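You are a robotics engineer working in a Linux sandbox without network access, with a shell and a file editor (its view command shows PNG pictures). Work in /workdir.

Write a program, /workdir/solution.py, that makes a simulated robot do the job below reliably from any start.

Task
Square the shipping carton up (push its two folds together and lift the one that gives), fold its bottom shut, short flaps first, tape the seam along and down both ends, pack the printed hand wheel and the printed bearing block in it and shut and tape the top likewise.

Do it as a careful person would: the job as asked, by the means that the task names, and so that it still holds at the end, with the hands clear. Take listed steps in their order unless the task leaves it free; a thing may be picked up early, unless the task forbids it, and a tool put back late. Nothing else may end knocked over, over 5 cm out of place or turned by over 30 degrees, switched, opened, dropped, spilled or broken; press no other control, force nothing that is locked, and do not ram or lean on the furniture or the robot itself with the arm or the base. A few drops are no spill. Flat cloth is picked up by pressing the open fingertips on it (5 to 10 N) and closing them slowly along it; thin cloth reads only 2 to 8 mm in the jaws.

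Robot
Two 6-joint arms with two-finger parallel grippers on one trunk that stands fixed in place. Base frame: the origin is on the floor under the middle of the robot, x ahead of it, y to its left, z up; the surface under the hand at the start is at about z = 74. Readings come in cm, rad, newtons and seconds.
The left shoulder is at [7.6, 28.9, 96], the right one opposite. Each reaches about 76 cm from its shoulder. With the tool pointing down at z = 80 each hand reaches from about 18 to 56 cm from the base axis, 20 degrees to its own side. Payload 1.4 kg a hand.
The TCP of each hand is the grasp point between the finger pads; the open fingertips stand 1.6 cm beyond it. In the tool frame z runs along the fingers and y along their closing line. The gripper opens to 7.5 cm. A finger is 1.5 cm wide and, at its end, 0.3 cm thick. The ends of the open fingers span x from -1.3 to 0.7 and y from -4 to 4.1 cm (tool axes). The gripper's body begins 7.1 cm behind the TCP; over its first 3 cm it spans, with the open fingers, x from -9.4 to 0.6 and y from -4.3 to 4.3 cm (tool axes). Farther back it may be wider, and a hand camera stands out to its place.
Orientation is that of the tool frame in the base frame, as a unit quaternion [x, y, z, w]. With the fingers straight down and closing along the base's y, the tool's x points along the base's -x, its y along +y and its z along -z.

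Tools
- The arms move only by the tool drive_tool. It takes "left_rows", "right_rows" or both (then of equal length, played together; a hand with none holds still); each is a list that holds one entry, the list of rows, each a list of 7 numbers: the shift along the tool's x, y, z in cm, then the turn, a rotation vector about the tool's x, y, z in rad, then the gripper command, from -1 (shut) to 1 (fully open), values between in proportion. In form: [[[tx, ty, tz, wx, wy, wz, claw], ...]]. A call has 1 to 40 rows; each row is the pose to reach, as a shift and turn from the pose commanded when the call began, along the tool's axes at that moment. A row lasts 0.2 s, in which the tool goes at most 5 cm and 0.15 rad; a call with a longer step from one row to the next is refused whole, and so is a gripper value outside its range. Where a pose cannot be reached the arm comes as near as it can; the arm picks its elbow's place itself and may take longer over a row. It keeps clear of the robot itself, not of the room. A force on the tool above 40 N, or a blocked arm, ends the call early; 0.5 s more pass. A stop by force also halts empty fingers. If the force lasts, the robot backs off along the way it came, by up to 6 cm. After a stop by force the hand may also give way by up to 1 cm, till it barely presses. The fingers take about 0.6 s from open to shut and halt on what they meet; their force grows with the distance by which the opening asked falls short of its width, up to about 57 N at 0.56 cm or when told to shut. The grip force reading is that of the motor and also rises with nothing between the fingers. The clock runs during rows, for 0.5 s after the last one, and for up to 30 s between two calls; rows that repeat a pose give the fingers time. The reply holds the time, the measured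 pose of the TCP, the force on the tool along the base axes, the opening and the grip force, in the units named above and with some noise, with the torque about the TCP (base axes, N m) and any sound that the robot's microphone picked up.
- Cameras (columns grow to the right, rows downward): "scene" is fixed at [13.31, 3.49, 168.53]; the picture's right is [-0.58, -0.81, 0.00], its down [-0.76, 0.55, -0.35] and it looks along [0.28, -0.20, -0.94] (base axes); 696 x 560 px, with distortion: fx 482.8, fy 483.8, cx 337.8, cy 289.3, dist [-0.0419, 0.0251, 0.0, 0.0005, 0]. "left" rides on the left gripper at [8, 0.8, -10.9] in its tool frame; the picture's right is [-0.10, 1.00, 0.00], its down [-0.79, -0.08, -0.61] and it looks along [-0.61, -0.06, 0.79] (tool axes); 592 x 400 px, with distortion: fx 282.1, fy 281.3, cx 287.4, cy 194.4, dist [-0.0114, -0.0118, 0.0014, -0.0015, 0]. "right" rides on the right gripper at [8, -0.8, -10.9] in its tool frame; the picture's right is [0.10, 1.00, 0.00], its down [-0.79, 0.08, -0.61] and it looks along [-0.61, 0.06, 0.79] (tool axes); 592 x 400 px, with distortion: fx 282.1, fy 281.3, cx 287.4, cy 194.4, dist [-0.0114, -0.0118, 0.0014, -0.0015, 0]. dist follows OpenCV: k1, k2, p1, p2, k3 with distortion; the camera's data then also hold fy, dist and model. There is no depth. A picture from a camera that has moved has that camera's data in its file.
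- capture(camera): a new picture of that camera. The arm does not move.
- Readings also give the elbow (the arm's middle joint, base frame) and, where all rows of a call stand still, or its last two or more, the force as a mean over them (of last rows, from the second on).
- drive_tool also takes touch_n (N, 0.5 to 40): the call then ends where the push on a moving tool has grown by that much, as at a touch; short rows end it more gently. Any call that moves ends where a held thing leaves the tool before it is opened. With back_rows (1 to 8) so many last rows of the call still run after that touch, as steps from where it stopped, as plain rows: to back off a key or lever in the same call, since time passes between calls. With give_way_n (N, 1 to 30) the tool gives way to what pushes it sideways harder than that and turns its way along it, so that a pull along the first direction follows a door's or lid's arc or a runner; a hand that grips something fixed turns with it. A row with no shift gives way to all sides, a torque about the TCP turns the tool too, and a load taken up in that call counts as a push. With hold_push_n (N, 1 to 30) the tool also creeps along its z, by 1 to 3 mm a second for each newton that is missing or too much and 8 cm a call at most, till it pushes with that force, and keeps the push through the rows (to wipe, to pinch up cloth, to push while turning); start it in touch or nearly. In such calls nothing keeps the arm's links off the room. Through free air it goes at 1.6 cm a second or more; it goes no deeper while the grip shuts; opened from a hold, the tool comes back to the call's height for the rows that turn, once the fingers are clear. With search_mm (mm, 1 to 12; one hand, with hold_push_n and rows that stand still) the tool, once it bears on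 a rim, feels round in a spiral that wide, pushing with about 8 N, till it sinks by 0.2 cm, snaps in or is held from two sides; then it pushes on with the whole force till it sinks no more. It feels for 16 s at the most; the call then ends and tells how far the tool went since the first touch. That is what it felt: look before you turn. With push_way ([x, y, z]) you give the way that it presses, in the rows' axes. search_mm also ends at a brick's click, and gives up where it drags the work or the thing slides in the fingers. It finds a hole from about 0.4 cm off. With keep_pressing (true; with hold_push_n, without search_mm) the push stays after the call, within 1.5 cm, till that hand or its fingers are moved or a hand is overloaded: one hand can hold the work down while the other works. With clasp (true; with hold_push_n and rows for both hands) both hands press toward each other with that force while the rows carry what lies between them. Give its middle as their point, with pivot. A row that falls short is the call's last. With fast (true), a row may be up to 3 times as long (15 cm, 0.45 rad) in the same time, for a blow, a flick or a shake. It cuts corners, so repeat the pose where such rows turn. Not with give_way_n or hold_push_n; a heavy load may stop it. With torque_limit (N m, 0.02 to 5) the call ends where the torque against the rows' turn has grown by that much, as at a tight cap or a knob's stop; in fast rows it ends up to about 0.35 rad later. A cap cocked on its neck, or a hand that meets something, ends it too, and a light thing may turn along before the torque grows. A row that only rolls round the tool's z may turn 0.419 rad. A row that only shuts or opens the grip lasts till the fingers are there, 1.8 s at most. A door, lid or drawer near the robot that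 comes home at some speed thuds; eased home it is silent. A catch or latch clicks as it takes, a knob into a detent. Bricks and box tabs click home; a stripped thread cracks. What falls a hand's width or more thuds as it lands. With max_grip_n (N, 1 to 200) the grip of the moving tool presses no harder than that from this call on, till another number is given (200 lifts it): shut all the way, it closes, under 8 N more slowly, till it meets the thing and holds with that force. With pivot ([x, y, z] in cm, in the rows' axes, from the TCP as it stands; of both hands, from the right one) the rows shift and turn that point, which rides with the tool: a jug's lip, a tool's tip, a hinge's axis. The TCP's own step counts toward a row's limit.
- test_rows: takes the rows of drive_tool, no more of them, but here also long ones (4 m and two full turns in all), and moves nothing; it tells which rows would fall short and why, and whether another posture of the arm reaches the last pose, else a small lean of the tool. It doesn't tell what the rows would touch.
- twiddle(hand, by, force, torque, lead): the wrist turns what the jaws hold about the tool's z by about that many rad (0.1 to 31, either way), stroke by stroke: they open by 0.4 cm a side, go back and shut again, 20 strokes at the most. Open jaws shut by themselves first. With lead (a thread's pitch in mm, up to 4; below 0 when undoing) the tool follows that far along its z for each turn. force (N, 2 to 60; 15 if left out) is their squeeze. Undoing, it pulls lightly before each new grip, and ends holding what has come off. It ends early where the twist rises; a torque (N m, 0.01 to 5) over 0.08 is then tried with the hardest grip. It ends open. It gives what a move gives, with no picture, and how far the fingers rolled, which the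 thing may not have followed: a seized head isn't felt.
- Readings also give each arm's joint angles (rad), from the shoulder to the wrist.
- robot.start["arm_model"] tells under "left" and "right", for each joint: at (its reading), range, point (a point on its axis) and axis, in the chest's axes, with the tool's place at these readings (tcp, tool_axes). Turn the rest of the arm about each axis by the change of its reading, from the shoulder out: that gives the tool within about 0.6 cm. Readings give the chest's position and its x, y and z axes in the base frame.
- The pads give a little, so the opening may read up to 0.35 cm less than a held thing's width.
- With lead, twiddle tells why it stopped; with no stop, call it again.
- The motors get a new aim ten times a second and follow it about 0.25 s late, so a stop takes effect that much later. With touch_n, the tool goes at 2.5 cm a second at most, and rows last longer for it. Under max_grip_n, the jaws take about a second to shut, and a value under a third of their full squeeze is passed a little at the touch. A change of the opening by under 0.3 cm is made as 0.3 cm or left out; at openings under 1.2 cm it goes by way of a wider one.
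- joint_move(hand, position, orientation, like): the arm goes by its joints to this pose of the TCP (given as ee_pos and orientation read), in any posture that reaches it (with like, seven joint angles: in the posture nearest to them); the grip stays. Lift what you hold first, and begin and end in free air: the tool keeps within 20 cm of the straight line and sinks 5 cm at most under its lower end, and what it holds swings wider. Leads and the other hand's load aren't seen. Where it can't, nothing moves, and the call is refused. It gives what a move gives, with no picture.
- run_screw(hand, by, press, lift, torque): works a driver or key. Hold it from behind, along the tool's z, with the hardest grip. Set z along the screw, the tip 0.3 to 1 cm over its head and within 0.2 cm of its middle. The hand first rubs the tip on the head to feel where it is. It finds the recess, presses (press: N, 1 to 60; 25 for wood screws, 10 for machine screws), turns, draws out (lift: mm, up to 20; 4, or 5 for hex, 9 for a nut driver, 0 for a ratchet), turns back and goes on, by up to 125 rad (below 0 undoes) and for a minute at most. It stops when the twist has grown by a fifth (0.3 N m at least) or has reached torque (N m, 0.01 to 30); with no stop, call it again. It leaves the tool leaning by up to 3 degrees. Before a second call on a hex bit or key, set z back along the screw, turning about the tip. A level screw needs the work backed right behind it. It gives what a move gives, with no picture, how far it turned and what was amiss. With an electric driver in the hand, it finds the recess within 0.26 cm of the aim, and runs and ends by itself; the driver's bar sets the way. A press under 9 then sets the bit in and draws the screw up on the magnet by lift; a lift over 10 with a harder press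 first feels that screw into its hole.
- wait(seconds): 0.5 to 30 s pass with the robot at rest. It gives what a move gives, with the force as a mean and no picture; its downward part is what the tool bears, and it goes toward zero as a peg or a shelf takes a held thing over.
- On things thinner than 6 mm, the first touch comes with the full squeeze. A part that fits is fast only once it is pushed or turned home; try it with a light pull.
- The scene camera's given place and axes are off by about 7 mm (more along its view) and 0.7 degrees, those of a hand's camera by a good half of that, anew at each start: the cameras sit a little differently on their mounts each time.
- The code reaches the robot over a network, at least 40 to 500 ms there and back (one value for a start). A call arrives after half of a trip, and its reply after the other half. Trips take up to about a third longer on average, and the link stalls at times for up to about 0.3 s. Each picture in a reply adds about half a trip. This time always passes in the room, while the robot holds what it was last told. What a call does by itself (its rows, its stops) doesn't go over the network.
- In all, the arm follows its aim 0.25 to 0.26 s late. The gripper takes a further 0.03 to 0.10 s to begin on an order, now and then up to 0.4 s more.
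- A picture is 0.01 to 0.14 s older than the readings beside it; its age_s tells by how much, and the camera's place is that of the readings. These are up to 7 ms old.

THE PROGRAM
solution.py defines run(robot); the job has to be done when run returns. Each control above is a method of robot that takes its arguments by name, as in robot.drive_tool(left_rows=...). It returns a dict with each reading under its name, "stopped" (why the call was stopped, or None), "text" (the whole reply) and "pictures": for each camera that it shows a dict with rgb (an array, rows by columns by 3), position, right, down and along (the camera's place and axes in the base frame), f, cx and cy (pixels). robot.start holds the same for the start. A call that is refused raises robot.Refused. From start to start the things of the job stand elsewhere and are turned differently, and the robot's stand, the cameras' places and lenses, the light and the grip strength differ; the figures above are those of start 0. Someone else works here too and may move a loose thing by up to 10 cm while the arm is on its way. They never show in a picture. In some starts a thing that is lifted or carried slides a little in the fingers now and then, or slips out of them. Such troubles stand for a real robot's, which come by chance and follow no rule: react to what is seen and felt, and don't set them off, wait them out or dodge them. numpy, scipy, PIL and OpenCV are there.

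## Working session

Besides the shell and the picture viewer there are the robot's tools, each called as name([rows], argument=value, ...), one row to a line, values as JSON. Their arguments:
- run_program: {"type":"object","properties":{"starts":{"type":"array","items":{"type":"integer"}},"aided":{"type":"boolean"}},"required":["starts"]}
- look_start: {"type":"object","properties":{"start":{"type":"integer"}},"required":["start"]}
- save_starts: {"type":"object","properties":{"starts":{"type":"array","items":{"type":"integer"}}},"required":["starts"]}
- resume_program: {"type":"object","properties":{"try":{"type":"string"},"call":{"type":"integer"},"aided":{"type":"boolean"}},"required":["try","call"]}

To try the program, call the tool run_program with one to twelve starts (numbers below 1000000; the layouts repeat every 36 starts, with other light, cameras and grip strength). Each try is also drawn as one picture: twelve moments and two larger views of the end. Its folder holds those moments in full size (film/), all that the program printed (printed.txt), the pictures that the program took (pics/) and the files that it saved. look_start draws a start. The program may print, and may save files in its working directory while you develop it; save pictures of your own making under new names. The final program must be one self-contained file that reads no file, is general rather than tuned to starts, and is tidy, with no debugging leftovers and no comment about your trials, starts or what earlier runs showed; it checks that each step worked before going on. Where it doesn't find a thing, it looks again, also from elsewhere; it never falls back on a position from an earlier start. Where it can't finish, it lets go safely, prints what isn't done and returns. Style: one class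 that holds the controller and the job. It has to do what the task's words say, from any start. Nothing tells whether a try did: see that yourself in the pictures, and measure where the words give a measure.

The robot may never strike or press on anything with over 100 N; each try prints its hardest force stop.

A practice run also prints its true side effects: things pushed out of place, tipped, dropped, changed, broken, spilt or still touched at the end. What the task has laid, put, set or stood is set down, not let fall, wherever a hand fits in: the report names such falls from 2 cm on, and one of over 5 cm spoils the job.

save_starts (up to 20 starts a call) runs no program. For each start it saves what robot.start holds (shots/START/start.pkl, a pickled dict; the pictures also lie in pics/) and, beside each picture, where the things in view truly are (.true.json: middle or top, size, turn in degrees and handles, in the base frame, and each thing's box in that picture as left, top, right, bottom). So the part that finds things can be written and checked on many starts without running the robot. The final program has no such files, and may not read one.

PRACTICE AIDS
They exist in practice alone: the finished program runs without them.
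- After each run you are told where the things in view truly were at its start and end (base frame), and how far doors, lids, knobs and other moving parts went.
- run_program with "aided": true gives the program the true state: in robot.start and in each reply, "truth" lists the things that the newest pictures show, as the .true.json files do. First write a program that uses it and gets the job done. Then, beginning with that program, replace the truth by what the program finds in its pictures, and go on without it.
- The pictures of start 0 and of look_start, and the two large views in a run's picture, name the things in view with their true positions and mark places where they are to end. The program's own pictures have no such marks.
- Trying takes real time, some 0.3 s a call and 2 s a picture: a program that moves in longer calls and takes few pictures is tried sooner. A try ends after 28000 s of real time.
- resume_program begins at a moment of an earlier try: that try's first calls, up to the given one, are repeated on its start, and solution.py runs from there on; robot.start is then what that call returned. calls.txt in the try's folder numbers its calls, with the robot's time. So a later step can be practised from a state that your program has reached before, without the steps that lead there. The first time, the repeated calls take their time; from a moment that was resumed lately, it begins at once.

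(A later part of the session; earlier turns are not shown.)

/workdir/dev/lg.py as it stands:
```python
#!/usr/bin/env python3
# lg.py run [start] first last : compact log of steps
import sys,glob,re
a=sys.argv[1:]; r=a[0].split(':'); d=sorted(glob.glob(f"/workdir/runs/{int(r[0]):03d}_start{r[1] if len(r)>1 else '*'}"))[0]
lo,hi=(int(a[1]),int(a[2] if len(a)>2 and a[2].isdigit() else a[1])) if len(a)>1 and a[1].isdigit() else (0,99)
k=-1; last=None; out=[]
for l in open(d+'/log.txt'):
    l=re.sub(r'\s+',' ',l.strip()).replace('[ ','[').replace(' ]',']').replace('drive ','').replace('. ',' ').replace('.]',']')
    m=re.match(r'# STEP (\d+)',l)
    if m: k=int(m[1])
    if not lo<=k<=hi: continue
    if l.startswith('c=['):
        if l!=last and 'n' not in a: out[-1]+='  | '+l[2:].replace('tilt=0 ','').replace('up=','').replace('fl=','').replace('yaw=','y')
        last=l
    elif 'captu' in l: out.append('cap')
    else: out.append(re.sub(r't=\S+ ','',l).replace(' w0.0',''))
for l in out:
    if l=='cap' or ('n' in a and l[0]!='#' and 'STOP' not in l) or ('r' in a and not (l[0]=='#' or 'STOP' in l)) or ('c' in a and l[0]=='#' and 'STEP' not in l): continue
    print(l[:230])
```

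```bash
cd /workdir; grep -H "TIPS \[" runs/106_*/log.txt | sed 's/runs.106_start//; s/.log.txt: *# TIPS//; s/  */ /g'; python dev/lg.py 106:113 3 99 n | cut -c1-150 | sed 's/# //' | head -40
```

```text
113 [ 40.6 -20.4 82.3] tilt55 az75 y0.0 [-1.2 7.9] 0.79
113 [ 41. -20.5 82.2] tilt55 az90 y0.0 [-1.8 7.9] 0.78
114 [ 45.4 -20.8 82.1] tilt55 az90 y0.0 [-0. -1.9] 0.79
114 [ 46.7 -26.4 82.1] tilt55 az75 y0.0 [-0. -0.6] 0.81
115 [43. -8.6 82. ] tilt55 az-90 y0.0 [ 7.5 -19.4] 0.71
115 [ 43.3 -11.4 82.2] tilt55 az90 y0.7 [ 3.8 -0.5] 0.82
115 [43.3 -8.8 82.6] tilt55 az-90 y-0.7 [-0. -3.2] 0.81
116 [ 47.4 -18.6 82.3] tilt55 az75 y-0.0 [ 2. -1.2] 0.79
116 [ 48. -18.6 82.3] tilt55 az90 y-0.0 [ 1.6 -0.4] 0.78
118 [ 51.7 -17.8 82.2] tilt55 az-75 y-0.0 [-3.5 -9.2] 0.74
118 [ 51.4 -18. 82.2] tilt55 az-60 y0.0 [-0. -0.7] 0.80
124 [ 35.2 -22.5 82. ] tilt55 az90 y0.0 [ 2.8 -6.2] 0.80
124 [ 38.4 -33.1 82.2] tilt55 az75 y-0.0 [ 1.7 -6.1] 0.80
125 [ 40.4 -24.4 82.2] tilt42 az60 y-0.0 [ 3.3 -2.2] 0.80
125 [ 40.2 -24.6 82.1] tilt55 az60 y0.0 [ 2.2 -2.2] 0.81
126 [ 42.3 -12.8 82.1] tilt55 az59 y-0.0 [3.7 5.6] 0.78
126 [ 42.5 -12.7 82.2] tilt55 az74 y0.0 [4.4 5.6] 0.78
127 [ 49.7 -17.9 82.2] tilt55 az90 y0.0 [-5.4 -0. ] 0.81
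127 [ 49.1 -23.5 82. ] tilt55 az76 y0.0 [-6. -0.7] 0.81
128 [ 40.8 -27.6 82.1] tilt55 az60 y-0.0 [ 9.2 -2. ] 0.80
128 [ 41.1 -27.8 82.2] tilt55 az75 y-0.0 [ 9.2 -2. ] 0.79
STEP 3 open the flat carton call 41
CLOSE block [54 2.6 75.7] 39 [0.4 -0.7 0]
SEEN c=[46.2 -16.5 80.7] up=+b yaw=-2 tilsh=58 fl=0 0 0 0|0 0 0 0 mis0.01 ERR [-0.2 -0.6] 1 sh1
STEP 4 stand the carton up call 83
SEEN c=[41.9 -15.1 86.6] up=-t yaw=89 tilsh=61 fl=-0 -2 -1 0|0 0 0 0 mis0.04 ERR [-0.2 -0.7] 0 sh-1
STEP 5 square the carton call 94
TIPS 21.3
TIPS 16.5
TIPS 20.1
TIPS 10.4
TIPS 14.2
SEEN c=[42.1 -13.1 86.6] up=-t yaw=85 tilsh=90 fl=0 52 -2 41|0 0 0 0 mis0.02 ERR [-0.2 -0.6] 1 sh0
STEP 6 fold the short bottom flaps call 107
SEEN c=[42.3 -13.1 86.6] up=-t yaw=84 tilsh=90 fl=-1 91 -1 98|0 0 0 0 mis0.02 ERR [-0.1 -0.6] 1 sh-0
STEP 7 turn the carton for its long bottom flaps call 114
SEEN c=[42.8 -7.1 86.6] up=-t yaw=148 tilsh=88 fl=-2 92 -2 94|0 0 0 0 mis0.04 ERR [-0.2 -0.6] 1 sh1
STEP 8 turn the carton for its long bottom flaps call 124
SEEN c=[41.2 -8.8 86.6] up=-t yaw=154 tilsh=88 fl=2 92 -4 90|0 0 0 0 mis0.06 ERR [-0.2 -0.7] 1 sh1
STEP 9 turn the carton for its long bottom flaps call 134
SEEN c=[41.4 -8.9 86.6] up=-t yaw=155 tilsh=88 fl=2 92 -3 90|0 0 0 0 mis0.05 ERR [-0.2 -0.7] 1 sh0
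STEP 10 turn the carton for its long bottom flaps call 143
SEEN c=[41.2 -8.8 86.6] up=-t yaw=155 tilsh=88 fl=2 90 -4 90|0 0 0 0 mis0.06 ERR [-0.2 -0.7] 1 sh0
STEP 11 turn the carton for its long bottom flaps call 152
SEEN c=[41.3 -8.8 86.6] up=-t yaw=155 tilsh=88 fl=2 90 -4 90|0 0 0 0 mis0.06 ERR [-0.3 -0.6] 1 sh0
STEP 12 turn the carton for its long bottom flaps call 161
SEEN c=[41.3 -9.2 86.6] up=-t yaw=154 tilsh=90 fl=2 90 -5 93|0 0 0 0 mis0.06 ERR [-0.2 -0.7] 1 sh2
STEP 13 turn the carton for its long bottom flaps call 170
SEEN c=[41.5 -9 86.6] up=-t yaw=155 tilsh=89 fl=2 90 -5 90|0 0 0 0 mis0.06 ERR [-0.2 -0.7] 1 sh1
STEP 14 turn the carton for its long bottom flaps call 179
SEEN c=[41.3 -8.9 86.6] up=-t yaw=155 tilsh=89 fl=2 88 -5 89|0 0 0 0 mis0.06 ERR [-0.3 -0.7] 1 sh2
STEP 15 turn the carton for its long bottom flaps call 188
SEEN c=[41.4 -8.9 86.6] up=-t yaw=155 tilsh=89 fl=3 93 -5 89|0 0 0 0 mis0.06 ERR [-0.2 -0.7] 1 sh1
STEP 16 turn the carton for its long bottom flaps call 197
LOOSE
```

```bash
cd /workdir && sed -n '346,470p' src/4_steps.py
```

```text
            raise Trouble("the fingers missed the flap")

    # ---------------------------------------------------------------- the standing carton

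    def long_axis(self, near=0):
        return near + wrap(azimuth(self.carton.axes[:, 0]) - near, 180)

    def rim(self):
        """The middle of the carton's upper end, level with the hinges of the long flaps."""
        return self.carton.centre + WALL * Z

    def top_is_up(self):
        return self.carton.axes[2, 2] > 0.5

    def flap(self, inward):
        """The angle of the upper flap that folds this way."""
        return self.carton.flaps[int(self.top_is_up()), np.argmax(np.array([Y, -X, -Y, X]) @ self.carton.axes.T @ inward)]

    def set_flaps(self, long, angle):
        flaps = self.carton.flaps.copy()
        flaps[int(self.top_is_up()), 1 - long::2] = angle
        self.carton = self.carton._replace(flaps=flaps)

    def stands_at(self, place, yaw, leeway=1.0):
        return abs(wrap(yaw - self.long_axis(), 180)) < 4.5 * leeway and np.linalg.norm((place - self.rim())[:2]) < 1.8 * leeway

    def turn(self, place, yaw):
        """Takes the standing carton by a long flap and sets it at this place, with its long axis along this yaw."""
        start, options = self.rim(), []
        shift = (place - start) * V(1, 1, 0)
        least = wrap(yaw - self.long_axis(), 180)
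        for twist, hand, wall, lean, tilt in product([least] + [least - np.sign(least) * 180] * int(abs(least) > 50),
                                                     HANDS[::-1], (1, -1), (1, -1), (25, 12, 38)):
            along = heading(self.long_axis())
            R = leaning(lean * along, tilt)
            bent = self.flap(wall * np.cross(along, Z))
            spot = wall * (SHORT - 3 * sin(bent)) * np.cross(Z, along) - 2 * lean * along + 6.2 * Z
            way = [(start + spot + 4.5 * Z - 2 * lean * along, R, 4.9), (start + spot, R, 4.9)]
            way += [(start + f * shift + Rz(f * twist) @ spot + min(1, 8 * f, 8 - 8 * f) * Z, Rz(f * twist) @ R, 0)
                    for f in np.linspace(0.1, 1, 10)]
            way.append((way[-1][0] + 4.2 * Z - Rz(twist) @ along * 2 * lean, way[-1][1], 4.9))
            cost = abs(twist) / 1000 + abs(tilt - 25) / 200 + max(abs(bent) - 10, 0) / 8
            options.append((self.ease(hand, way, 4.9) - cost, hand, way, twist))
        _, hand, way, twist = max(options, key=lambda option: option[0])
        self.give_room(hand)
        self.travel({hand: way[0]})
        self.check_carton()
        self.follow({hand: way[1:2]}, speed=1.5)
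        self.pinch(hand)
        self.follow({hand: way[2:-1]}, speed=1.5, turn=0.1, hold=2)
        self.grip(4.9, hand)
        self.follow({hand: way[-1:]}, speed=1.5, hold=0)
        self.carton = self.carton._replace(centre=self.carton.centre + shift, axes=Rz(twist) @ self.carton.axes)

    def twist(self):
        """Both hands take the short flaps, bend the walls past square for a time, and tuck the flaps in at square,
        with the pads of the outer fingers, which don't slip."""
        start, yaw, shear = self.rim(), self.long_axis(90), self.carton.shear
        shift = (self.square_place() - start) * V(1, 1, 0)
        over = 140 if shear < 95 else 70
        stops = [(0, shear, 4.5, 6), (0, shear, 0, 6), *[(f, shear + f * (over - shear), 0.5, 0) for f in np.linspace(0, 1, 6)],
                 (1, (over + 92) / 2, 0.5, 0), (1, 92, 0, 0)]
        tucks = [(0, 5.7, 0, 0), (15, 5.7, 3, 12), (30, 5.7, 8, 16), (45, 5.6, 14, 18), (60, 5.5, 20, 19), (80, 5.3, 24, 21),
                 (100, 5.1, 25, 22), (70, 5.3, 20, 5), (40, 5.7, 12, 0), (10, 9.5, 5, 0)]

        def grips(hand, tilt):
            poses, inward = [], -SIDE[hand] * Y
            for share, angle, lift, width in stops:
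                turn = yaw + share * (90 - yaw) - 0.6 * max(angle - 92, 0)
                wall = heading(turn + angle - 180)
                place = start + share * shift + SIDE[hand] * LONG * heading(turn) + (5.8 + lift) * Z - (1 + lift / 2.5) * wall
                poses.append((place, leaning(wall, tilt), width))
            for angle, radius, bend, moment in tucks:
                place = start + shift - LONG * inward - 0.4 * Z + radius * (inward * sin(angle) + Z * cos(angle))
                R = Rx(-SIDE[hand] * bend) @ leaning(X, np.interp(angle, (20, 70), (tilt, 10)))
                force = (inward * cos(angle) - Z * sin(angle)) * moment / radius
                poses.append((*touching(hand, place, R, force, V(0, SIDE[hand] * 1.9, 1.6)), 3.8))
            return poses
        ways = self.best_pair({hand: [grips(hand, tilt) for tilt in (20, 10, 30, 40)] for hand in HANDS}, 4.5)
        self.travel({hand: ways[hand][0] for hand in HANDS})
        self.check_carton()
        self.follow({hand: ways[hand][1:2] for hand in HANDS}, speed=1.5)
        self.pinch(*HANDS)
        self.follow({hand: ways[hand][2:8] for hand in HANDS}, speed=1.2, turn=0.1)
        for _ in range(2):
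            self.wait(29 if shear < 70 else 8)
        self.follow({hand: ways[hand][8:10] for hand in HANDS}, speed=1.2, turn=0.1, hold=2)
        self.grip(3.8, *HANDS)
        self.carton = resting(start + shift, Rz(90) @ BOTTOM_UP, 90, (0, 0, 0, 0))
        self.follow({hand: ways[hand][10:14] for hand in HANDS}, speed=1, hold=0)
        self.jammed = self.tip("left")[1] - self.tip("right")[1] > 14.5
        if self.jammed:
            self.follow({hand: [way[9][:2], (way[9][0] + 4.5 * Z, way[9][1])] for hand, way in ways.items()}, speed=1, hold=0)
            raise Trouble("the short flaps don't fold")
        self.follow({hand: ways[hand][14:] for hand in HANDS}, speed=1, hold=0)
        self.set_flaps(0, 50)

    def spread(self):
        """Bends the long flaps outward from within, one with each hand: leaning in, they bar the short ones."""
        along = heading(self.long_axis(90))

        def pushes(hand, far, tilt):
            out, R = SIDE[hand] * far * np.cross(along, Z), leaning(-SIDE[hand] * along, tilt)
            stops = [(28, 11, 0), (28, 6, 0), (0, 5.6, 0), (-10, 5.6, 3), (-20, 5.6, 4), (0, 5.6, 0), (28, 6, 0), (28, 11, 0)]
            return [(*touching(hand, self.rim() + (SHORT - 0.3 - 5.6 * sin(angle)) * out + height * Z, R, force * out), 0)
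                    for angle, height, force in stops]
        ways = max((self.best_pair({hand: [pushes(hand, far, tilt) for tilt in (35, 45, 55)] for hand in HANDS}, 0)
                    for far in (1, -1)), key=lambda pair: min(self.ease(hand, pair[hand], 0) for hand in HANDS))
        self.travel({hand: ways[hand][0] for hand in HANDS})
        self.follow({hand: ways[hand][1:5] for hand in HANDS}, speed=1, hold=10)
        self.follow({hand: ways[hand][5:] for hand in HANDS}, speed=1.2, hold=0)
        self.jammed = False

    def inward(self, hand, long):
        """The way in which the flap on a hand's side folds."""
        return -SIDE[hand] * heading(self.long_axis(0) + 90 if long else self.long_axis(90))

    def fold_way(self, hand, long, fresh=HANDS):
        """Ease, and stops in and out, for one hand to fold the flap on its side. Fresh creases are broken in turn,
        while the other hand backs the light carton: low on its own flap, where that won't give, or on the wall."""
        inward = self.inward(hand, long)
        hinge = self.rim() - inward * SHORT if long else self.rim() - inward * LONG - 0.4 * Z

        def on_flap(angle, radius, share, gap=0.3):
            normal = inward * cos(angle) - Z * sin(angle)
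```

```bash
cd /workdir && sed -n '470,590p' src/4_steps.py; python dev/lg.py 106:113 9 10 | cut -c1-170
```

```text
            normal = inward * cos(angle) - Z * sin(angle)
            tilt = 52 if long else np.interp(angle, (25, 75, 145), (50, 35, 23))
            return (hinge + radius * (inward * sin(angle) + Z * cos(angle)) - gap * normal, tilt,
                    normal * share * CREASE[long] / radius)

        def backing(depth, height, angle, radius, share, gap=0.3):
            return hinge + height * Z + (depth - gap) * inward, 50, inward * cos(angle) * share * CREASE[long] / radius
        clear = (0, 5.8, 0, 2.5)
        half = [clear, (0, 5.8, 0, 0.8), (14, 5.8, 1.1), (28, 5.9, 1.5), (42, 5.8, 1.5)]
        whole = half + [(57, 5.6, 1.3), (73, 5.3, 1.2), (90, 5, 1.2), (65, 5.3, 0.2), (35, 5.8, 0, 2.5)]
        turns = [(pusher, whole, (0, -1.3)) for pusher in fresh]
        if len(fresh) == 2:
            turns[:1] = [("right", half, (0.3, 2.5)), ("left", whole, (0.9, 1.5))]
        way_in = [on_flap(*stop) if hand == pusher else backing(*back, *stop)
                  for pusher, stops, back in turns for stop in stops + [clear]] + [on_flap(10, 5.8, 0, 2.5)]
        if long:
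            stops = [(45, 5.4, 0), (65, 5, 0.4), (90, 4.7, 1.2)]
            back = [(75, 4.8, 0.6), (60, 5, 0.3), (40, 5.3, 0), (20, 5.5, 0, 3)]
        else:
            sprung = self.flap(inward)
            last = (130 if self.top_is_up() else 145) + (sprung > 60) * np.clip(1.6 * (92 - sprung), -10, 20)
            stops = [(45, 5.6, 0), (75, 5, 0.6), (90, 4.5, 1.05), (105, 4.2, 1.15), (120, 4, 1.15), (last, 4, 1.25)]
            back = [(last - 10, 4, 0.4), (105, 4.3, 0.2), (90, 4.5, 0), (60, 5, 0), (30, 5.5, 0, 3)]
        options = []
        for skew in range(0, 41, 8):
            ways = [[(*touching(hand, place, Ry(-skew) @ leaning(inward, tilt), force), 1.5, place, force @ inward)
                     for place, tilt, force in way]
                    for way in (way_in + [on_flap(*stop) for stop in stops], [on_flap(*stop) for stop in back])]
            options.append((self.ease(hand, ways[0] + ways[1], 1.5) - skew / 200, *ways))
        return max(options, key=lambda option: option[0])

    def fold(self, long):
        """Both hands fold a pair of flaps in from the sides, and hold them until the creases have set. Where they push
        against each other, the soft arms are driven on until the fingertips have got as far as they should."""
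        fresh = [hand for hand in HANDS if self.flap(self.inward(hand, long)) < (35 if long else 20)]
        ways = {hand: self.fold_way(hand, long, fresh) for hand in HANDS}
        self.travel({hand: ways[hand][1][0] for hand in HANDS})
        self.check_carton()
        self.jammed = not long  # until the flaps are seen to have folded
        inward, trim, way = np.array([self.inward(hand, long) for hand in HANDS]), np.zeros(2), []
        for stops in zip(*[ways[hand][1][1:] for hand in HANDS]):
            steered = stops[0][4] > 2.5
            for _ in range(3 if steered else 1):
                way.append([(stop[0] + more * along, stop[1]) for stop, more, along in zip(stops, trim, inward)])
                if not steered:
                    trim = 0.4 * trim
                    break
                self.follow(dict(zip(HANDS, zip(*way))), speed=1)
                way, lag = [], V(*[(stop[3] - self.tip(hand)) @ along for hand, stop, along in zip(HANDS, stops, inward)])
                trim = np.clip(trim + 0.8 * lag, -1, 3)
                if lag.sum() < 1:
                    break
        self.follow(dict(zip(HANDS, zip(*way))), speed=1)
        self.wait(27 if long or self.top_is_up() else 4)
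        self.follow({hand: ways[hand][2] for hand in HANDS}, speed=1.2, hold=0)
        self.set_flaps(long, 53 if long else 90)

    def clasp(self, stops):
        """Clasps the long walls with the pads of the outer fingers, and gives each hand's poses from there on. A stop
        is the share of the way, the place between the pads, the carton's yaw, the gap to its walls and the force."""
        def poses(hand, pitches):
            for share, place, yaw, gap, force in stops:
                outward = SIDE[hand] * heading(90 + yaw)
                R = Rz(yaw) @ Ry(-np.interp(share, (0, 0.6, 1), pitches)) @ Rx(-SIDE[hand] * 33) @ DOWN
                pad = place + outward * (SHORT + BOARD / 2 + gap)
                yield *touching(hand, pad, R, -force * outward, V(0, SIDE[hand] * 3.75, 1.6)), 7.5
        ways = self.best_pair({hand: [list(poses(hand, pitches)) for pitches in product((30, 40, 15), (0, 12, 25), (10, 25, 35))]
                               for hand in HANDS}, 7.5)
        self.travel({hand: ways[hand][0] for hand in HANDS})
        self.check_carton()
        self.follow({hand: ways[hand][1:3] for hand in HANDS}, speed=0.8)
        return {hand: ways[hand][3:] for hand in HANDS}

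    def shove(self, place, yaw):
        """Slides the carton to a place and a yaw when its long flaps are folded."""
        shift, twist = (place - self.rim()) * V(1, 1, 0), wrap(yaw - self.long_axis(), 180)
        stops = [(0, 3, 0, 7), (0, 1, 0, 0), *[(f, 0, 5, 0) for f in np.linspace(0, 1, 7)], (1, 1, 0, 0), (1, 3, 0, 7)]
        turns = [self.long_axis() + twist * stop[0] for stop in stops]
        ways = self.clasp([(share, self.rim() + share * shift - 2 * heading(turn) + (lift - 1.9) * Z, turn, gap, force)
                           for turn, (share, gap, force, lift) in zip(turns, stops)])
        self.follow(ways, speed=1, hold=0)
        self.carton = self.carton._replace(centre=self.carton.centre + shift, axes=Rz(twist) @ self.carton.axes)

    def tip_over(self):
        """Clasps the carton at its near upper corners. Lifted there, it swings its far lower edge back; then it is
        rolled over that edge onto its far wall."""
        self.set_flaps(0, 90)
        self.set_flaps(1, 90)
        carton, yaw, tall = self.carton, self.long_axis(), WALL + FLAP
        edge = np.clip(self.edge + 17, 44, self.foot(carton.centre[1] + V(-8, 8)).min() - 12) - tall
        corner, stops = carton.axes.T @ (Rz(yaw) @ V(2.1 - LONG, 0, WALL - 1.9)), []
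        for share, gap, force, lift in [
                (0, 3, 0, 3), (0, 1, 0, 0), (0, 0, 5, 0), *[(f, 0, 5, 0.5 + 3 * f) for f in np.linspace(0.1, 0.6, 6)],
                *[(f, 0, 5, 0) for f in np.linspace(0.6, 1, 5)], (1, 0, 5, -1.3), (1, 1, 0, -1), (1, 3, 0, 3)]:
            turn = yaw * max(1 - share / 0.6, 0)
            x = np.interp(share, (0, 0.6, 1), (carton.centre[0] + LONG, edge - 2, edge))
            x += tall * sin(90 * share) - LONG * cos(90 * share)
            tipped = resting((x, carton.centre[1]), Rz(turn) @ Ry(90 * share) @ Rz(-yaw) @ carton.axes, 90, carton.flaps)
            stops.append((share, tipped.centre + tipped.axes @ corner + lift * Z, turn, gap, force))
        ways = self.clasp(stops)
        self.follow({hand: ways[hand][:6] for hand in HANDS}, speed=1, hold=3)
        self.follow({hand: ways[hand][6:-2] for hand in HANDS}, speed=1)
        self.follow({hand: ways[hand][-2:] for hand in HANDS}, speed=0.8, hold=0)
        self.carton = tipped

    def square_place(self):
        x, y, _ = np.minimum(self.stands[False][0], 45)
        return V(x, min(y, max(self.side - 24, x - 55)), 0)

    def pack_place(self):
        return V(np.clip(self.edge + 10.5, 39.5, 45), min(self.stands[False][0][1], max(self.side - 22, -10), -5), 0)

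# STEP 9 turn the carton for its long bottom flaps call 134
[135] r9 [34.4 -13.6 102] F[-1.6 -0.7 -0.9] w4.85  | [41.4 -8.1 86.4] -t y155 sh=87 1 95 -1 94|1 -0 1 -
[137] r5 [36.2 -14.8 97.6] F[-0.8 -0.5 2.1] w4.85
[138] r5 [36.2 -14.7 97.5] F[-0.4 0.2 0.1] w0.28  | [40.7 -9.5 86.4] -t y156 sh=88 3 94 -1 94|1 -0 0 -
[139] r12 [37 -13 97.7] F[-0.5 -0.9 0.8] w0.28  | [41.6 -8.1 86.5] -t y156 tilt=1 sh=87 3 94 -1 94|1 -0 1 -
[140] r5 [37 -13 97.6] F[2 1.8 -0.2] w4.85  | [41.6 -8.3 86.4] -t y156 sh=87 1 94 -1 94|1 -0 1 -
[141] r4 [35.1 -12.2 101.6] F[0.8 0.4 -1.1] w4.85
[142] r9 [29.3 -23.9 98] F[2.1 0.3 0.7] w4.85
# SEEN c=[41.4 -8.9 86.6] up=-t yaw=155 tilsh=88 fl=2 92 -3 90|0 0 0 0 mis0.05 ERR [-0.2 -0.7] 1 sh0
# STEP 10 turn the carton for its long bottom flaps call 143
[144] r9 [34.5 -14.2 102.2] F[-1.2 -1.3 -0.6] w4.85
[146] r5 [36.4 -15 97.7] F[0.5 1 1.1] w4.85
[147] r5 [36.4 -14.9 97.7] F[0.4 0.2 0.3] w0.28  | [40.9 -9.6 86.4] -t y156 sh=88 3 94 -1 94|1 -0 0 -
[148] r12 [36.9 -13.1 97.7] F[-0.2 0.6 2] w0.28  | [41.4 -8.1 86.4] -t y156 sh=87 4 94 -1 94|1 -0 1 -
[149] r5 [37 -13.1 97.6] F[-0.5 -1.7 -0.2] w4.9  | [41.4 -8.1 86.4] -t y156 sh=87 1 94 -1 94|1 -0 1 -
[150] r4 [35.2 -12.2 101.7] F[-0.2 -0.2 -1.3] w4.9
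[151] r9 [29.2 -23.8 98.1] F[-1.8 0 -0.1] w4.9
# SEEN c=[41.2 -8.8 86.6] up=-t yaw=155 tilsh=88 fl=2 90 -4 90|0 0 0 0 mis0.06 ERR [-0.2 -0.7] 1 sh0
```

```bash
cd /workdir && python dev/lg.py 106:116 1 17 n | cut -c1-160 | sed 's/# //' | grep -v "^TIPS\|LOOSE"
```

```text
STEP 1 open the flat carton call 11
CLOSE wheel [52.5 8.9 75.5] 0 [0.4 -1 0]
CLOSE block [44.2 2.4 75.7] -53 [0.2 -1.4 0]
SEEN c=[47.8 -15.9 74.4] up=+b yaw=-5 tilsh=2 fl=0 0 0 0|0 0 0 0 mis0.01 ERR [-0 0.4] 1 sh-0
STEP 2 open the flat carton call 35
SEEN c=[46.8 -14 74.4] up=+b yaw=0 tilsh=2 fl=0 0 0 0|0 0 0 0 mis0.01 ERR [0 0.4] 1 sh-0
STEP 3 open the flat carton call 41
SEEN c=[46.9 -7 80.8] up=+b yaw=-2 tilsh=60 fl=0 0 0 0|0 0 0 0 mis0.01 ERR [-0.1 0.6] 1 sh-0 wheel[-0.6 1.1]
STEP 4 stand the carton up call 81
SEEN c=[50 -8 86.6] up=-t yaw=89 tilsh=59 fl=0 -0 0 -2|0 0 0 0 mis0.06 ERR [-0.2 0.6] 0 sh1
STEP 5 turn the carton to square it call 92
SEEN c=[41.9 -8.7 86.6] up=-t yaw=90 tilsh=59 fl=-3 1 3 -2|0 0 0 0 mis0.11 ERR [0.1 0.3] 1 sh-0
STEP 6 square the carton call 101
T6 square the carton @107: the fingers missed the flap twist>twist
SEEN c=[41.7 -11 86.6] up=-t yaw=100 tilsh=56 fl=-1 -3 -2 1|0 0 0 0 mis0.17 ERR [-0.2 -0.3] 2 sh-2
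STEP 7 square the carton call 114
[125] l22 [42.8 -2.9 95.7] F[-2.9 1 9.6] w4.49 r22 [42.8 -12.2 94.2] F[-0.7 -0.1 1.1] w3.79 STOP stopped in row 8 (left hand): the force on the tool passed its 
T7 square the carton @125: stopped in row 8 (left hand): the force on the tool passed its limit at 45 twist>twist>g
SEEN c=[42.9 -7 86.6] up=-t yaw=88 tilsh=87 fl=-1 113 -2 15|0 0 0 0 mis0.08 ERR [-0.2 0.9] 0 sh-1
STEP 8 fold the short bottom flaps call 132
SEEN c=[43.9 -5.7 86.6] up=-t yaw=92 tilsh=89 fl=-3 84 0 95|0 0 0 0 mis0.07 ERR [0.1 0.4] 0 sh1
STEP 9 fold the short bottom flaps call 143
SEEN c=[44.1 -4.2 86.6] up=-t yaw=93 tilsh=90 fl=-4 90 1 97|0 0 0 0 mis0.09 ERR [0.1 0.4] 1 sh-0
STEP 10 turn the carton for its long bottom flaps call 150
SEEN c=[49.9 -0.4 86.6] up=-t yaw=142 tilsh=88 fl=1 86 -2 101|0 0 0 0 mis0.08 ERR [-0.3 0.4] 1 sh1
STEP 11 turn the carton for its long bottom flaps call 160
T11 turn the carton for it @166: the fingers missed the flap turn
SEEN c=[48.8 -2.7 86.6] up=-t yaw=146 tilsh=88 fl=-1 85 2 103|0 0 0 0 mis0.06 ERR [-0.1 0.7] 0 sh1
STEP 12 turn the carton for its long bottom flaps call 171
SEEN c=[42.7 -7 86.6] up=-t yaw=155 tilsh=89 fl=2 85 -3 103|0 0 0 0 mis0.08 ERR [-0.3 0.1] 0 sh1
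STEP 13 fold the long bottom flaps call 181
SEEN c=[39.3 -13.5 86.6] up=-t yaw=155 tilsh=88 fl=43 85 -6 103|0 0 0 0 mis0.11 ERR [-0.2 -0.1] 1 sh0
STEP 14 turn the carton for its long bottom flaps call 203
T14 turn the carton for it @210: the fingers missed the flap turn
SEEN c=[38.9 -14.9 86.6] up=-t yaw=160 tilsh=86 fl=36 90 2 110|0 0 0 0 mis0.05 ERR [0 0.6] 0 sh-1
STEP 15 turn the carton for its long bottom flaps call 214
SEEN c=[45 6 86.6] up=-t yaw=125 tilsh=88 fl=45 84 -6 104|0 0 0 0 mis0.06 ERR [-0.5 0.3] 3 sh0
STEP 16 turn the carton for its long bottom flaps call 223
SEEN c=[53.9 12.7 86.6] up=-t yaw=75 tilsh=90 fl=55 84 -12 99|0 0 0 0 mis0.16 ERR [-2.6 -1.9] 117 sh2 wheel[-2.6 -1.8]
STEP 17 turn the carton for its long bottom flaps call 232
T17 turn the carton for it @233: a pose is out of reach turn
T17 turn the carton for it @253: the carton is not to be seen see_carton
T17 turn the carton for it @274: the carton is not to be seen see_carton
T17 turn the carton for it @295: the carton is not to be seen see_carton
```

```bash
cd /workdir; wc -l src/*.py; ls runs | tail -5; cat src/2_ctrl.py
```

```text
   268 src/1_geo.py
   287 src/1z_vision.py
   249 src/2_ctrl.py
   213 src/3_see.py
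   581 src/4_steps.py
   350 src/5_tape.py
  1948 total
106_start124
106_start125
106_start126
106_start127
106_start128
class Job:
    def __init__(self, robot):
        self.robot, self.now = robot, robot.start
        self.aim = {hand: self.reading(hand) for hand in HANDS}
        self.width, self.adrift = {hand: 7.5 for hand in HANDS}, set()
        self.load = {hand: None for hand in HANDS}  # balls that cover what a hand holds
        self.put_down, self.way_out = {}, {}  # for a hand, how to be rid of what it holds, and how to leave the work
        self.random = np.random.default_rng(0)
        self.heard, self.trouble = "", "none"
        self.eye, self.lens_error = V(*robot.start["pictures"]["scene"]["position"]), np.zeros(4)
        self.backdrop = None  # the scene camera's first view, without the carton
        self.overhead = unit(self.eye - V(43, -8, TABLE))[2] > 0.4  # else only the hands' cameras are of use
        self.edge, self.side = 20.0, 30.0  # the table's near and left edges
        self.leaflet = Thing(V(57, 8, TABLE), 0)  # the middle of its foot
        self.carton, self.seen = None, None  # as it should lie, and as it was last seen
        self.things, self.stands = {}, {}
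        self.seen_close = None  # a thing that a hand's camera has just placed better than the scene camera can
        self.gun_home, self.gun_taken = None, False
        self.packed, self.taped, self.rolled = set(), 0, False  # rolled: taped, but not yet seen to be
        self.tries, self.jammed = Counter(), False
        self.crease_height = 0.8  # of the flat carton's fold, for the fingertips
        self.trim, self.offset = np.zeros(3), np.zeros(3)  # of the roller: command against reading, reading against truth

    # ---------------------------------------------------------------- controller

    def reading(self, hand):
        return V(*self.now[hand + "_ee_pos"]), Rot.from_quat(self.now[hand + "_orientation"]).as_matrix()

    def joints(self, hand):
        """Joint angles, with the give that the motors don't read."""
        read, told = inverse(hand, self.reading(hand))[0], inverse(hand, self.aim[hand])[0]
        return read + FLEX * np.clip(read - told, -0.3, 0.3)

    def pose(self, hand):
        return forward(hand, self.joints(hand))

    def tip(self, hand):
        p, R = self.pose(hand)
        return p + R @ TIP

    def play(self, rows, **options):
        """Drives the hands through rows of (pose, opening)."""
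        rows = {hand: [(within_reach(hand, pose), width) for pose, width in row] for hand, row in rows.items()}
        self.heard = ""
        for first in range(0, max(map(len, rows.values())), 40):
            batch = {hand: rows[hand][first:first + 40] for hand in rows}
            call = {}
            for hand in batch:
                p0, R0 = self.aim[hand]
                call[hand + "_rows"] = [[
                    [*map(float, R0.T @ (p - p0)), *map(float, Rot.from_matrix(R0.T @ R).as_rotvec()),
                     float(np.clip(width / 3.75 - 1, -1, 1))] for (p, R), width in batch[hand]]]
            self.now = self.robot.drive_tool(**call, **options)
            self.heard += "".join(line for line in self.now["text"].split("\n") if "heard" in line)
            stop = self.now["stopped"]
            for hand in batch:
                self.aim[hand], self.width[hand] = batch[hand][-1]
                if hand + " hand out of reach" in self.now["text"]:
                    self.adrift.add(hand)
                    if max(apart(self.reading(hand), self.aim[hand]) / V(4.5, 0.45)) > 1:
                        stop = stop or "the " + hand + " arm was held back"
            if stop:
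                self.aim.update({hand: self.reading(hand) for hand in (HANDS if self.now["stopped"] else batch)})
                loosed = re.search(r"row (\d+) \((\w+) hand\): the held thing left", stop)
                if not loosed or self.load[loosed[2]] is not None or self.width[loosed[2]] < 1:
                    raise Trouble(stop)
                done = first + int(loosed[1]) - 1  # open fingers have only left what they pushed
                self.follow({hand: [(*row[done][0], row[done][1])] for hand, row in rows.items()}, hold=0)
                return self.play({hand: row[done:] for hand, row in rows.items()}, **options)

    def settle(self, hand):
        """Rows count from the last command, which is not known after one fell short: this sets it anew."""
        p, R = self.aim[hand]
        with suppress(self.robot.Refused):
            self.now = self.robot.joint_move(hand=hand, position=p.tolist(), like=list(self.now[hand + "_joint angles"]),
                                             orientation=Rot.from_matrix(R).as_quat().tolist())
            self.adrift.remove(hand)

    def follow(self, ways, speed=2.0, turn=0.11, hold=1, **options):
        """Moves the hands in step along straight lines. A way is a list of poses, each with an opening or without."""
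        last = {hand: (*self.aim[hand], self.width[hand]) for hand in ways}
        rows = {hand: [] for hand in ways}
        for stops in zip(*ways.values()):
            goal = {hand: (*stop, last[hand][2])[:3] for hand, stop in zip(ways, stops)}
            count = max(1, *[int(np.ceil(max(apart(last[hand], goal[hand]) / V(speed, turn)))) for hand in ways])
            for hand, share in product(ways, np.arange(1, count + 1) / count):
                width = last[hand][2] + share * (goal[hand][2] - last[hand][2])
                rows[hand].append((between(last[hand], goal[hand], share), width))
            last = goal
        self.play({hand: row + row[-1:] * hold for hand, row in rows.items()}, **options)

    def touch(self, hand, goal, lead=1.0):
        """Moves a hand toward a goal in short steps. Tells whether it met something after the lead, in which the
        joints' friction builds up."""
        start = self.aim[hand]
        way, length = unit(goal[0] - start[0]), np.linalg.norm(goal[0] - start[0])
        free = None
        for gone in np.arange(lead, length + 0.2, 0.35):
            self.follow({hand: [between(start, goal, gone / length)]}, speed=0.5, hold=2)
            push = -V(*self.now[hand + "_wrist_force"]) @ way
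            free = min(push, 4) if free is None else free
            if push > max(free, 0) + 3.2:
                return True
        return False

    def shifted(self, hand, shift):
        return self.aim[hand][0] + shift, self.aim[hand][1]

    def grip(self, width, *hands, force=200):
        self.play({hand: [(self.aim[hand], width)] * 5 for hand in hands}, max_grip_n=force)
        return min(self.now[hand + "_width"] for hand in hands)

    def wait(self, seconds):
        self.now = self.robot.wait(seconds=seconds)

    # ---------------------------------------------------------------- free moves

    def foot(self, y):
        """How far out the table is free in front of the leaflet."""
        x, middle, _ = self.leaflet.centre
        return x - 1 - sin(self.leaflet.yaw) * np.clip(y - middle, -21, 21)

    def clearance(self, hand, q, width=None, without=(), other=None):
        """Room between an arm at these joint angles and everything else; other is the other arm's joint angles."""
        middles, radii = arm_balls(hand, q, self.width[hand] if width is None else width, self.load[hand])
        x, y, z = np.moveaxis(middles, -1, 0)
        room = [np.where(x > self.edge - radii, z - TABLE, 99),
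                np.max([(self.foot(y) - x) * cos(LEAN) + (z - TABLE) * sin(LEAN), z - 101, y - self.leaflet.centre[1] - 22], 0),
                np.where(np.arange(len(radii)) < 4, 99, box_distance(middles, TRUNK)),
                np.linalg.norm(middles[..., :2] - POST, axis=-1) - POST_RADIUS]
        if self.carton and "carton" not in without:
            room.append(box_distance(middles, carton_box(self.carton)))
        balls = [thing_balls(name, thing) for name, thing in self.things.items() if name not in without]
        for ball in balls:
            room.append((np.linalg.norm(middles[..., None, :] - ball[:, :3], axis=-1) - ball[:, 3]).min(-1))
        if "arm" not in without:
            second = OTHER[hand]
            there, sizes = arm_balls(second, self.joints(second) if other is None else other, self.width[second],
                                     self.load[second])
            room.append((np.linalg.norm(middles[..., None, :] - there[..., None, :, :], axis=-1) - sizes).min(-1) - 1)
        body = np.linalg.norm(middles[..., None, 12:, :] - middles[..., :6, None, :], axis=-1) - radii[:6, None]
        stretch = (middles[..., 10, 0] - 6) * np.cos(q[..., 0]) - (SIDE[hand] * middles[..., 10, 1] - 30) * np.sin(q[..., 0])
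        return np.min([(np.min(room, 0) - radii).min(-1), (body - radii[12:]).min((-1, -2)) + 1.5, stretch - 8], 0)

    def route(self, hand, start, goal, other):
        """Joint angles from start to goal, closely spaced: a straight line, bowed so that it keeps clear of everything."""
        ends = self.clearance(hand, np.array([start, goal]), other=other) - 0.2

        def path(bows, step):
            share = np.linspace(0, 1, int(np.abs(goal - start).max() / step) + 8)[:, None]
            return start + share * (goal - start) + np.sin(np.pi * share * V(1, 2)) @ np.reshape(bows, (-1, 2, 6))

        def lack(q, margin, growth):
            need = np.min([room + growth * np.abs(q - end).max(-1) for room, end in zip(ends, (start, goal))], 0)
            beyond = np.maximum(LOW + 0.01 - q, q - HIGH + 0.01).max(-1)
            return np.maximum(np.minimum(need, margin) - self.clearance(hand, q, other=other), 0) + 30 * np.maximum(beyond, 0)

        def cost(bows):
            q = path(bows, 0.12)
            middles = arm_balls(hand, q, self.width[hand], self.load[hand])[0][..., 12:, :]
            length = np.linalg.norm(np.diff(middles, axis=1), axis=-1).sum(1).mean(-1)
            return length + 0.5 * middles[..., -1, 2].max(1) + 8 * (lack(q, 3, 15) ** 2).sum(1)

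        def slope(bows):
            costs = cost(bows + np.vstack([np.zeros(12), 0.005 * np.eye(12)]))
            return costs[0], (costs[1:] - costs[0]) / 0.005
        if lack(path(np.zeros(12), 0.04), 3, 15).max() < 0.3:
            return path(np.zeros(12), 0.04)[0]
        for spread, margin in ((0, 2), (0.2, 2), (0.35, 1.2), (0.5, 1.2), (0.35, 0.3), (0.7, 0.3), (0.7, 0)):
            tries = self.random.normal(0, spread, (60 if spread else 1, 12)) * np.repeat((1, 0.4), 6)
            bows = minimize(slope, tries[np.argmin(cost(tries))], jac=True, method="L-BFGS-B", options={"maxfun": 25}).x
            if lack(path(bows, 0.04), margin, 3 * margin).max() < 0.3:
                return np.clip(path(bows, 0.04)[0], LOW, HIGH)
        raise Trouble("there is no free way for the " + hand + " arm")

    def travel(self, goals, speed=4.0):
        """Takes the hands through free air to their goals: poses, each with an opening or without."""
        if any(inverse(hand, goal)[1] < 0 for hand, goal in goals.items()):
            raise Trouble("a pose is out of reach")
        at = {hand: np.clip(inverse(hand, self.aim[hand])[0], LOW + 0.01, HIGH - 0.01) for hand in HANDS}
        ends = {hand: inverse(hand, goal)[0] for hand, goal in goals.items()}
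        order = sorted(goals, key=lambda hand: -min(3, self.clearance(hand, ends[hand], other=at[OTHER[hand]])))
        rows, steps = {}, {}
        for hand in order:
            q = self.route(hand, at[hand], ends[hand], at[OTHER[hand]])
            at[hand] = ends[hand]
            poses = list(zip(*forward(hand, q)))
            effort = np.cumsum([0] + [max(apart(a, b) / V(speed, speed / 32)) + 1e-9 for a, b in zip(poses, poses[1:])])
            marks = np.linspace(0, effort[-1], int(effort[-1]) + 2)[1:]
            steps[hand] = np.column_stack([np.interp(marks, effort, joint) for joint in q.T])
        count = max(map(len, steps.values()))
        padded = {hand: np.vstack([q] + [q[-1:]] * (count - len(q))) for hand, q in steps.items()}
        together = len(goals) == 2 and self.clearance("left", padded["left"], other=padded["right"]).min() >= min(
            2, self.clearance("left", padded["left"][[0, -1]], other=padded["right"][[0, -1]]).min() - 0.3)
        for hand in order:
            rows[hand] = [(pose, self.width[hand]) for pose in zip(*forward(hand, (padded if together else steps)[hand]))]
            rows[hand] += [(rows[hand][-1][0], (*goals[hand], self.width[hand])[2])]
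        for group in [order] if together else [[hand] for hand in order]:
            self.play({hand: rows[hand] for hand in group})
        for hand in sorted(self.adrift & set(goals)):
            self.settle(hand)

    def ease(self, hand, poses, width=None, without=("carton", "arm")):
        """How well an arm gets to these poses: at 1 it has room to spare, under 0 it can't."""
        solved = [inverse(hand, pose) for pose in poses]
        reach = min(room for _, room in solved) / 0.15
        if reach < 0:
            return reach - 1
        return min(reach, (self.clearance(hand, np.array([q for q, _ in solved]), width, without).min() + 0.8) / 0.8, 1)

    def best_pair(self, options, width):
        """Of several ways for each hand, the two that the arms can best go at the same time."""
        rated = [[(self.ease(hand, way, width), way, arm_balls(hand, [inverse(hand, pose)[0] for pose in way], width)[0][:, :16])
                  for way in options[hand]] for hand in HANDS]

        def merit(pair):
            (ease, _, left), (other_ease, _, right) = pair
            room = (np.linalg.norm(left[:, :, None] - right[:, None], axis=-1) - RADII[:16, None] - RADII[:16]).min()
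            return 2 * min(ease, other_ease, room / 2 - 0.5) + 0.1 * (ease + other_ease)
        return {hand: way for hand, (_, way, _) in zip(HANDS, max(product(*rated), key=merit))}

    def give_room(self, hand):
        """Takes the other arm out of this one's way."""
        other = OTHER[hand]
        if SIDE[other] * self.aim[other][0][1] < 35:
            self.travel({other: (V(30, 48 * SIDE[other], 97), Rz(35 * SIDE[other]) @ DOWN)})

    def withdraw(self, hand):
        """Draws a hand straight back from what it touches. Fingers leave the way they point, or upward."""
        if hand in self.way_out:
            self.way_out.pop(hand)()
        if self.clearance(hand, self.joints(hand)) > 3:
            return
        p, R = self.reading(hand)
        self.follow({hand: [(p, R)]}, hold=0)
        if self.load[hand] is None and self.now[hand + "_grasp_force"] > 5 and self.now[hand + "_width"] > 0.1:
            self.grip(4, hand)
        ways = [unit(up * Z - R[:, 2]) for up in (0, 0.5, 1, 3)]
        if self.load[hand] is not None and len(self.load[hand]) > 1:
            ways = [Z] + [unit(heading(angle) + up * Z) for angle in range(0, 360, 45) for up in (0.2, 1)]
        options = []
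        for way, length in product(ways, (4, 8, 12, 17)):
            solved = [inverse(hand, (p + share * length * way, R)) for share in (0.3, 0.6, 1)]
            if min(reach for _, reach in solved) > 0:
                room = np.minimum(self.clearance(hand, np.array([q for q, _ in solved])), 3.5)
                options.append((room @ (0.1, 0.1, 1) - length / 30, (p + length * way, R)))
        if options:
            self.follow({hand: [max(options, key=lambda option: option[0])[1]]}, speed=1.2)
```

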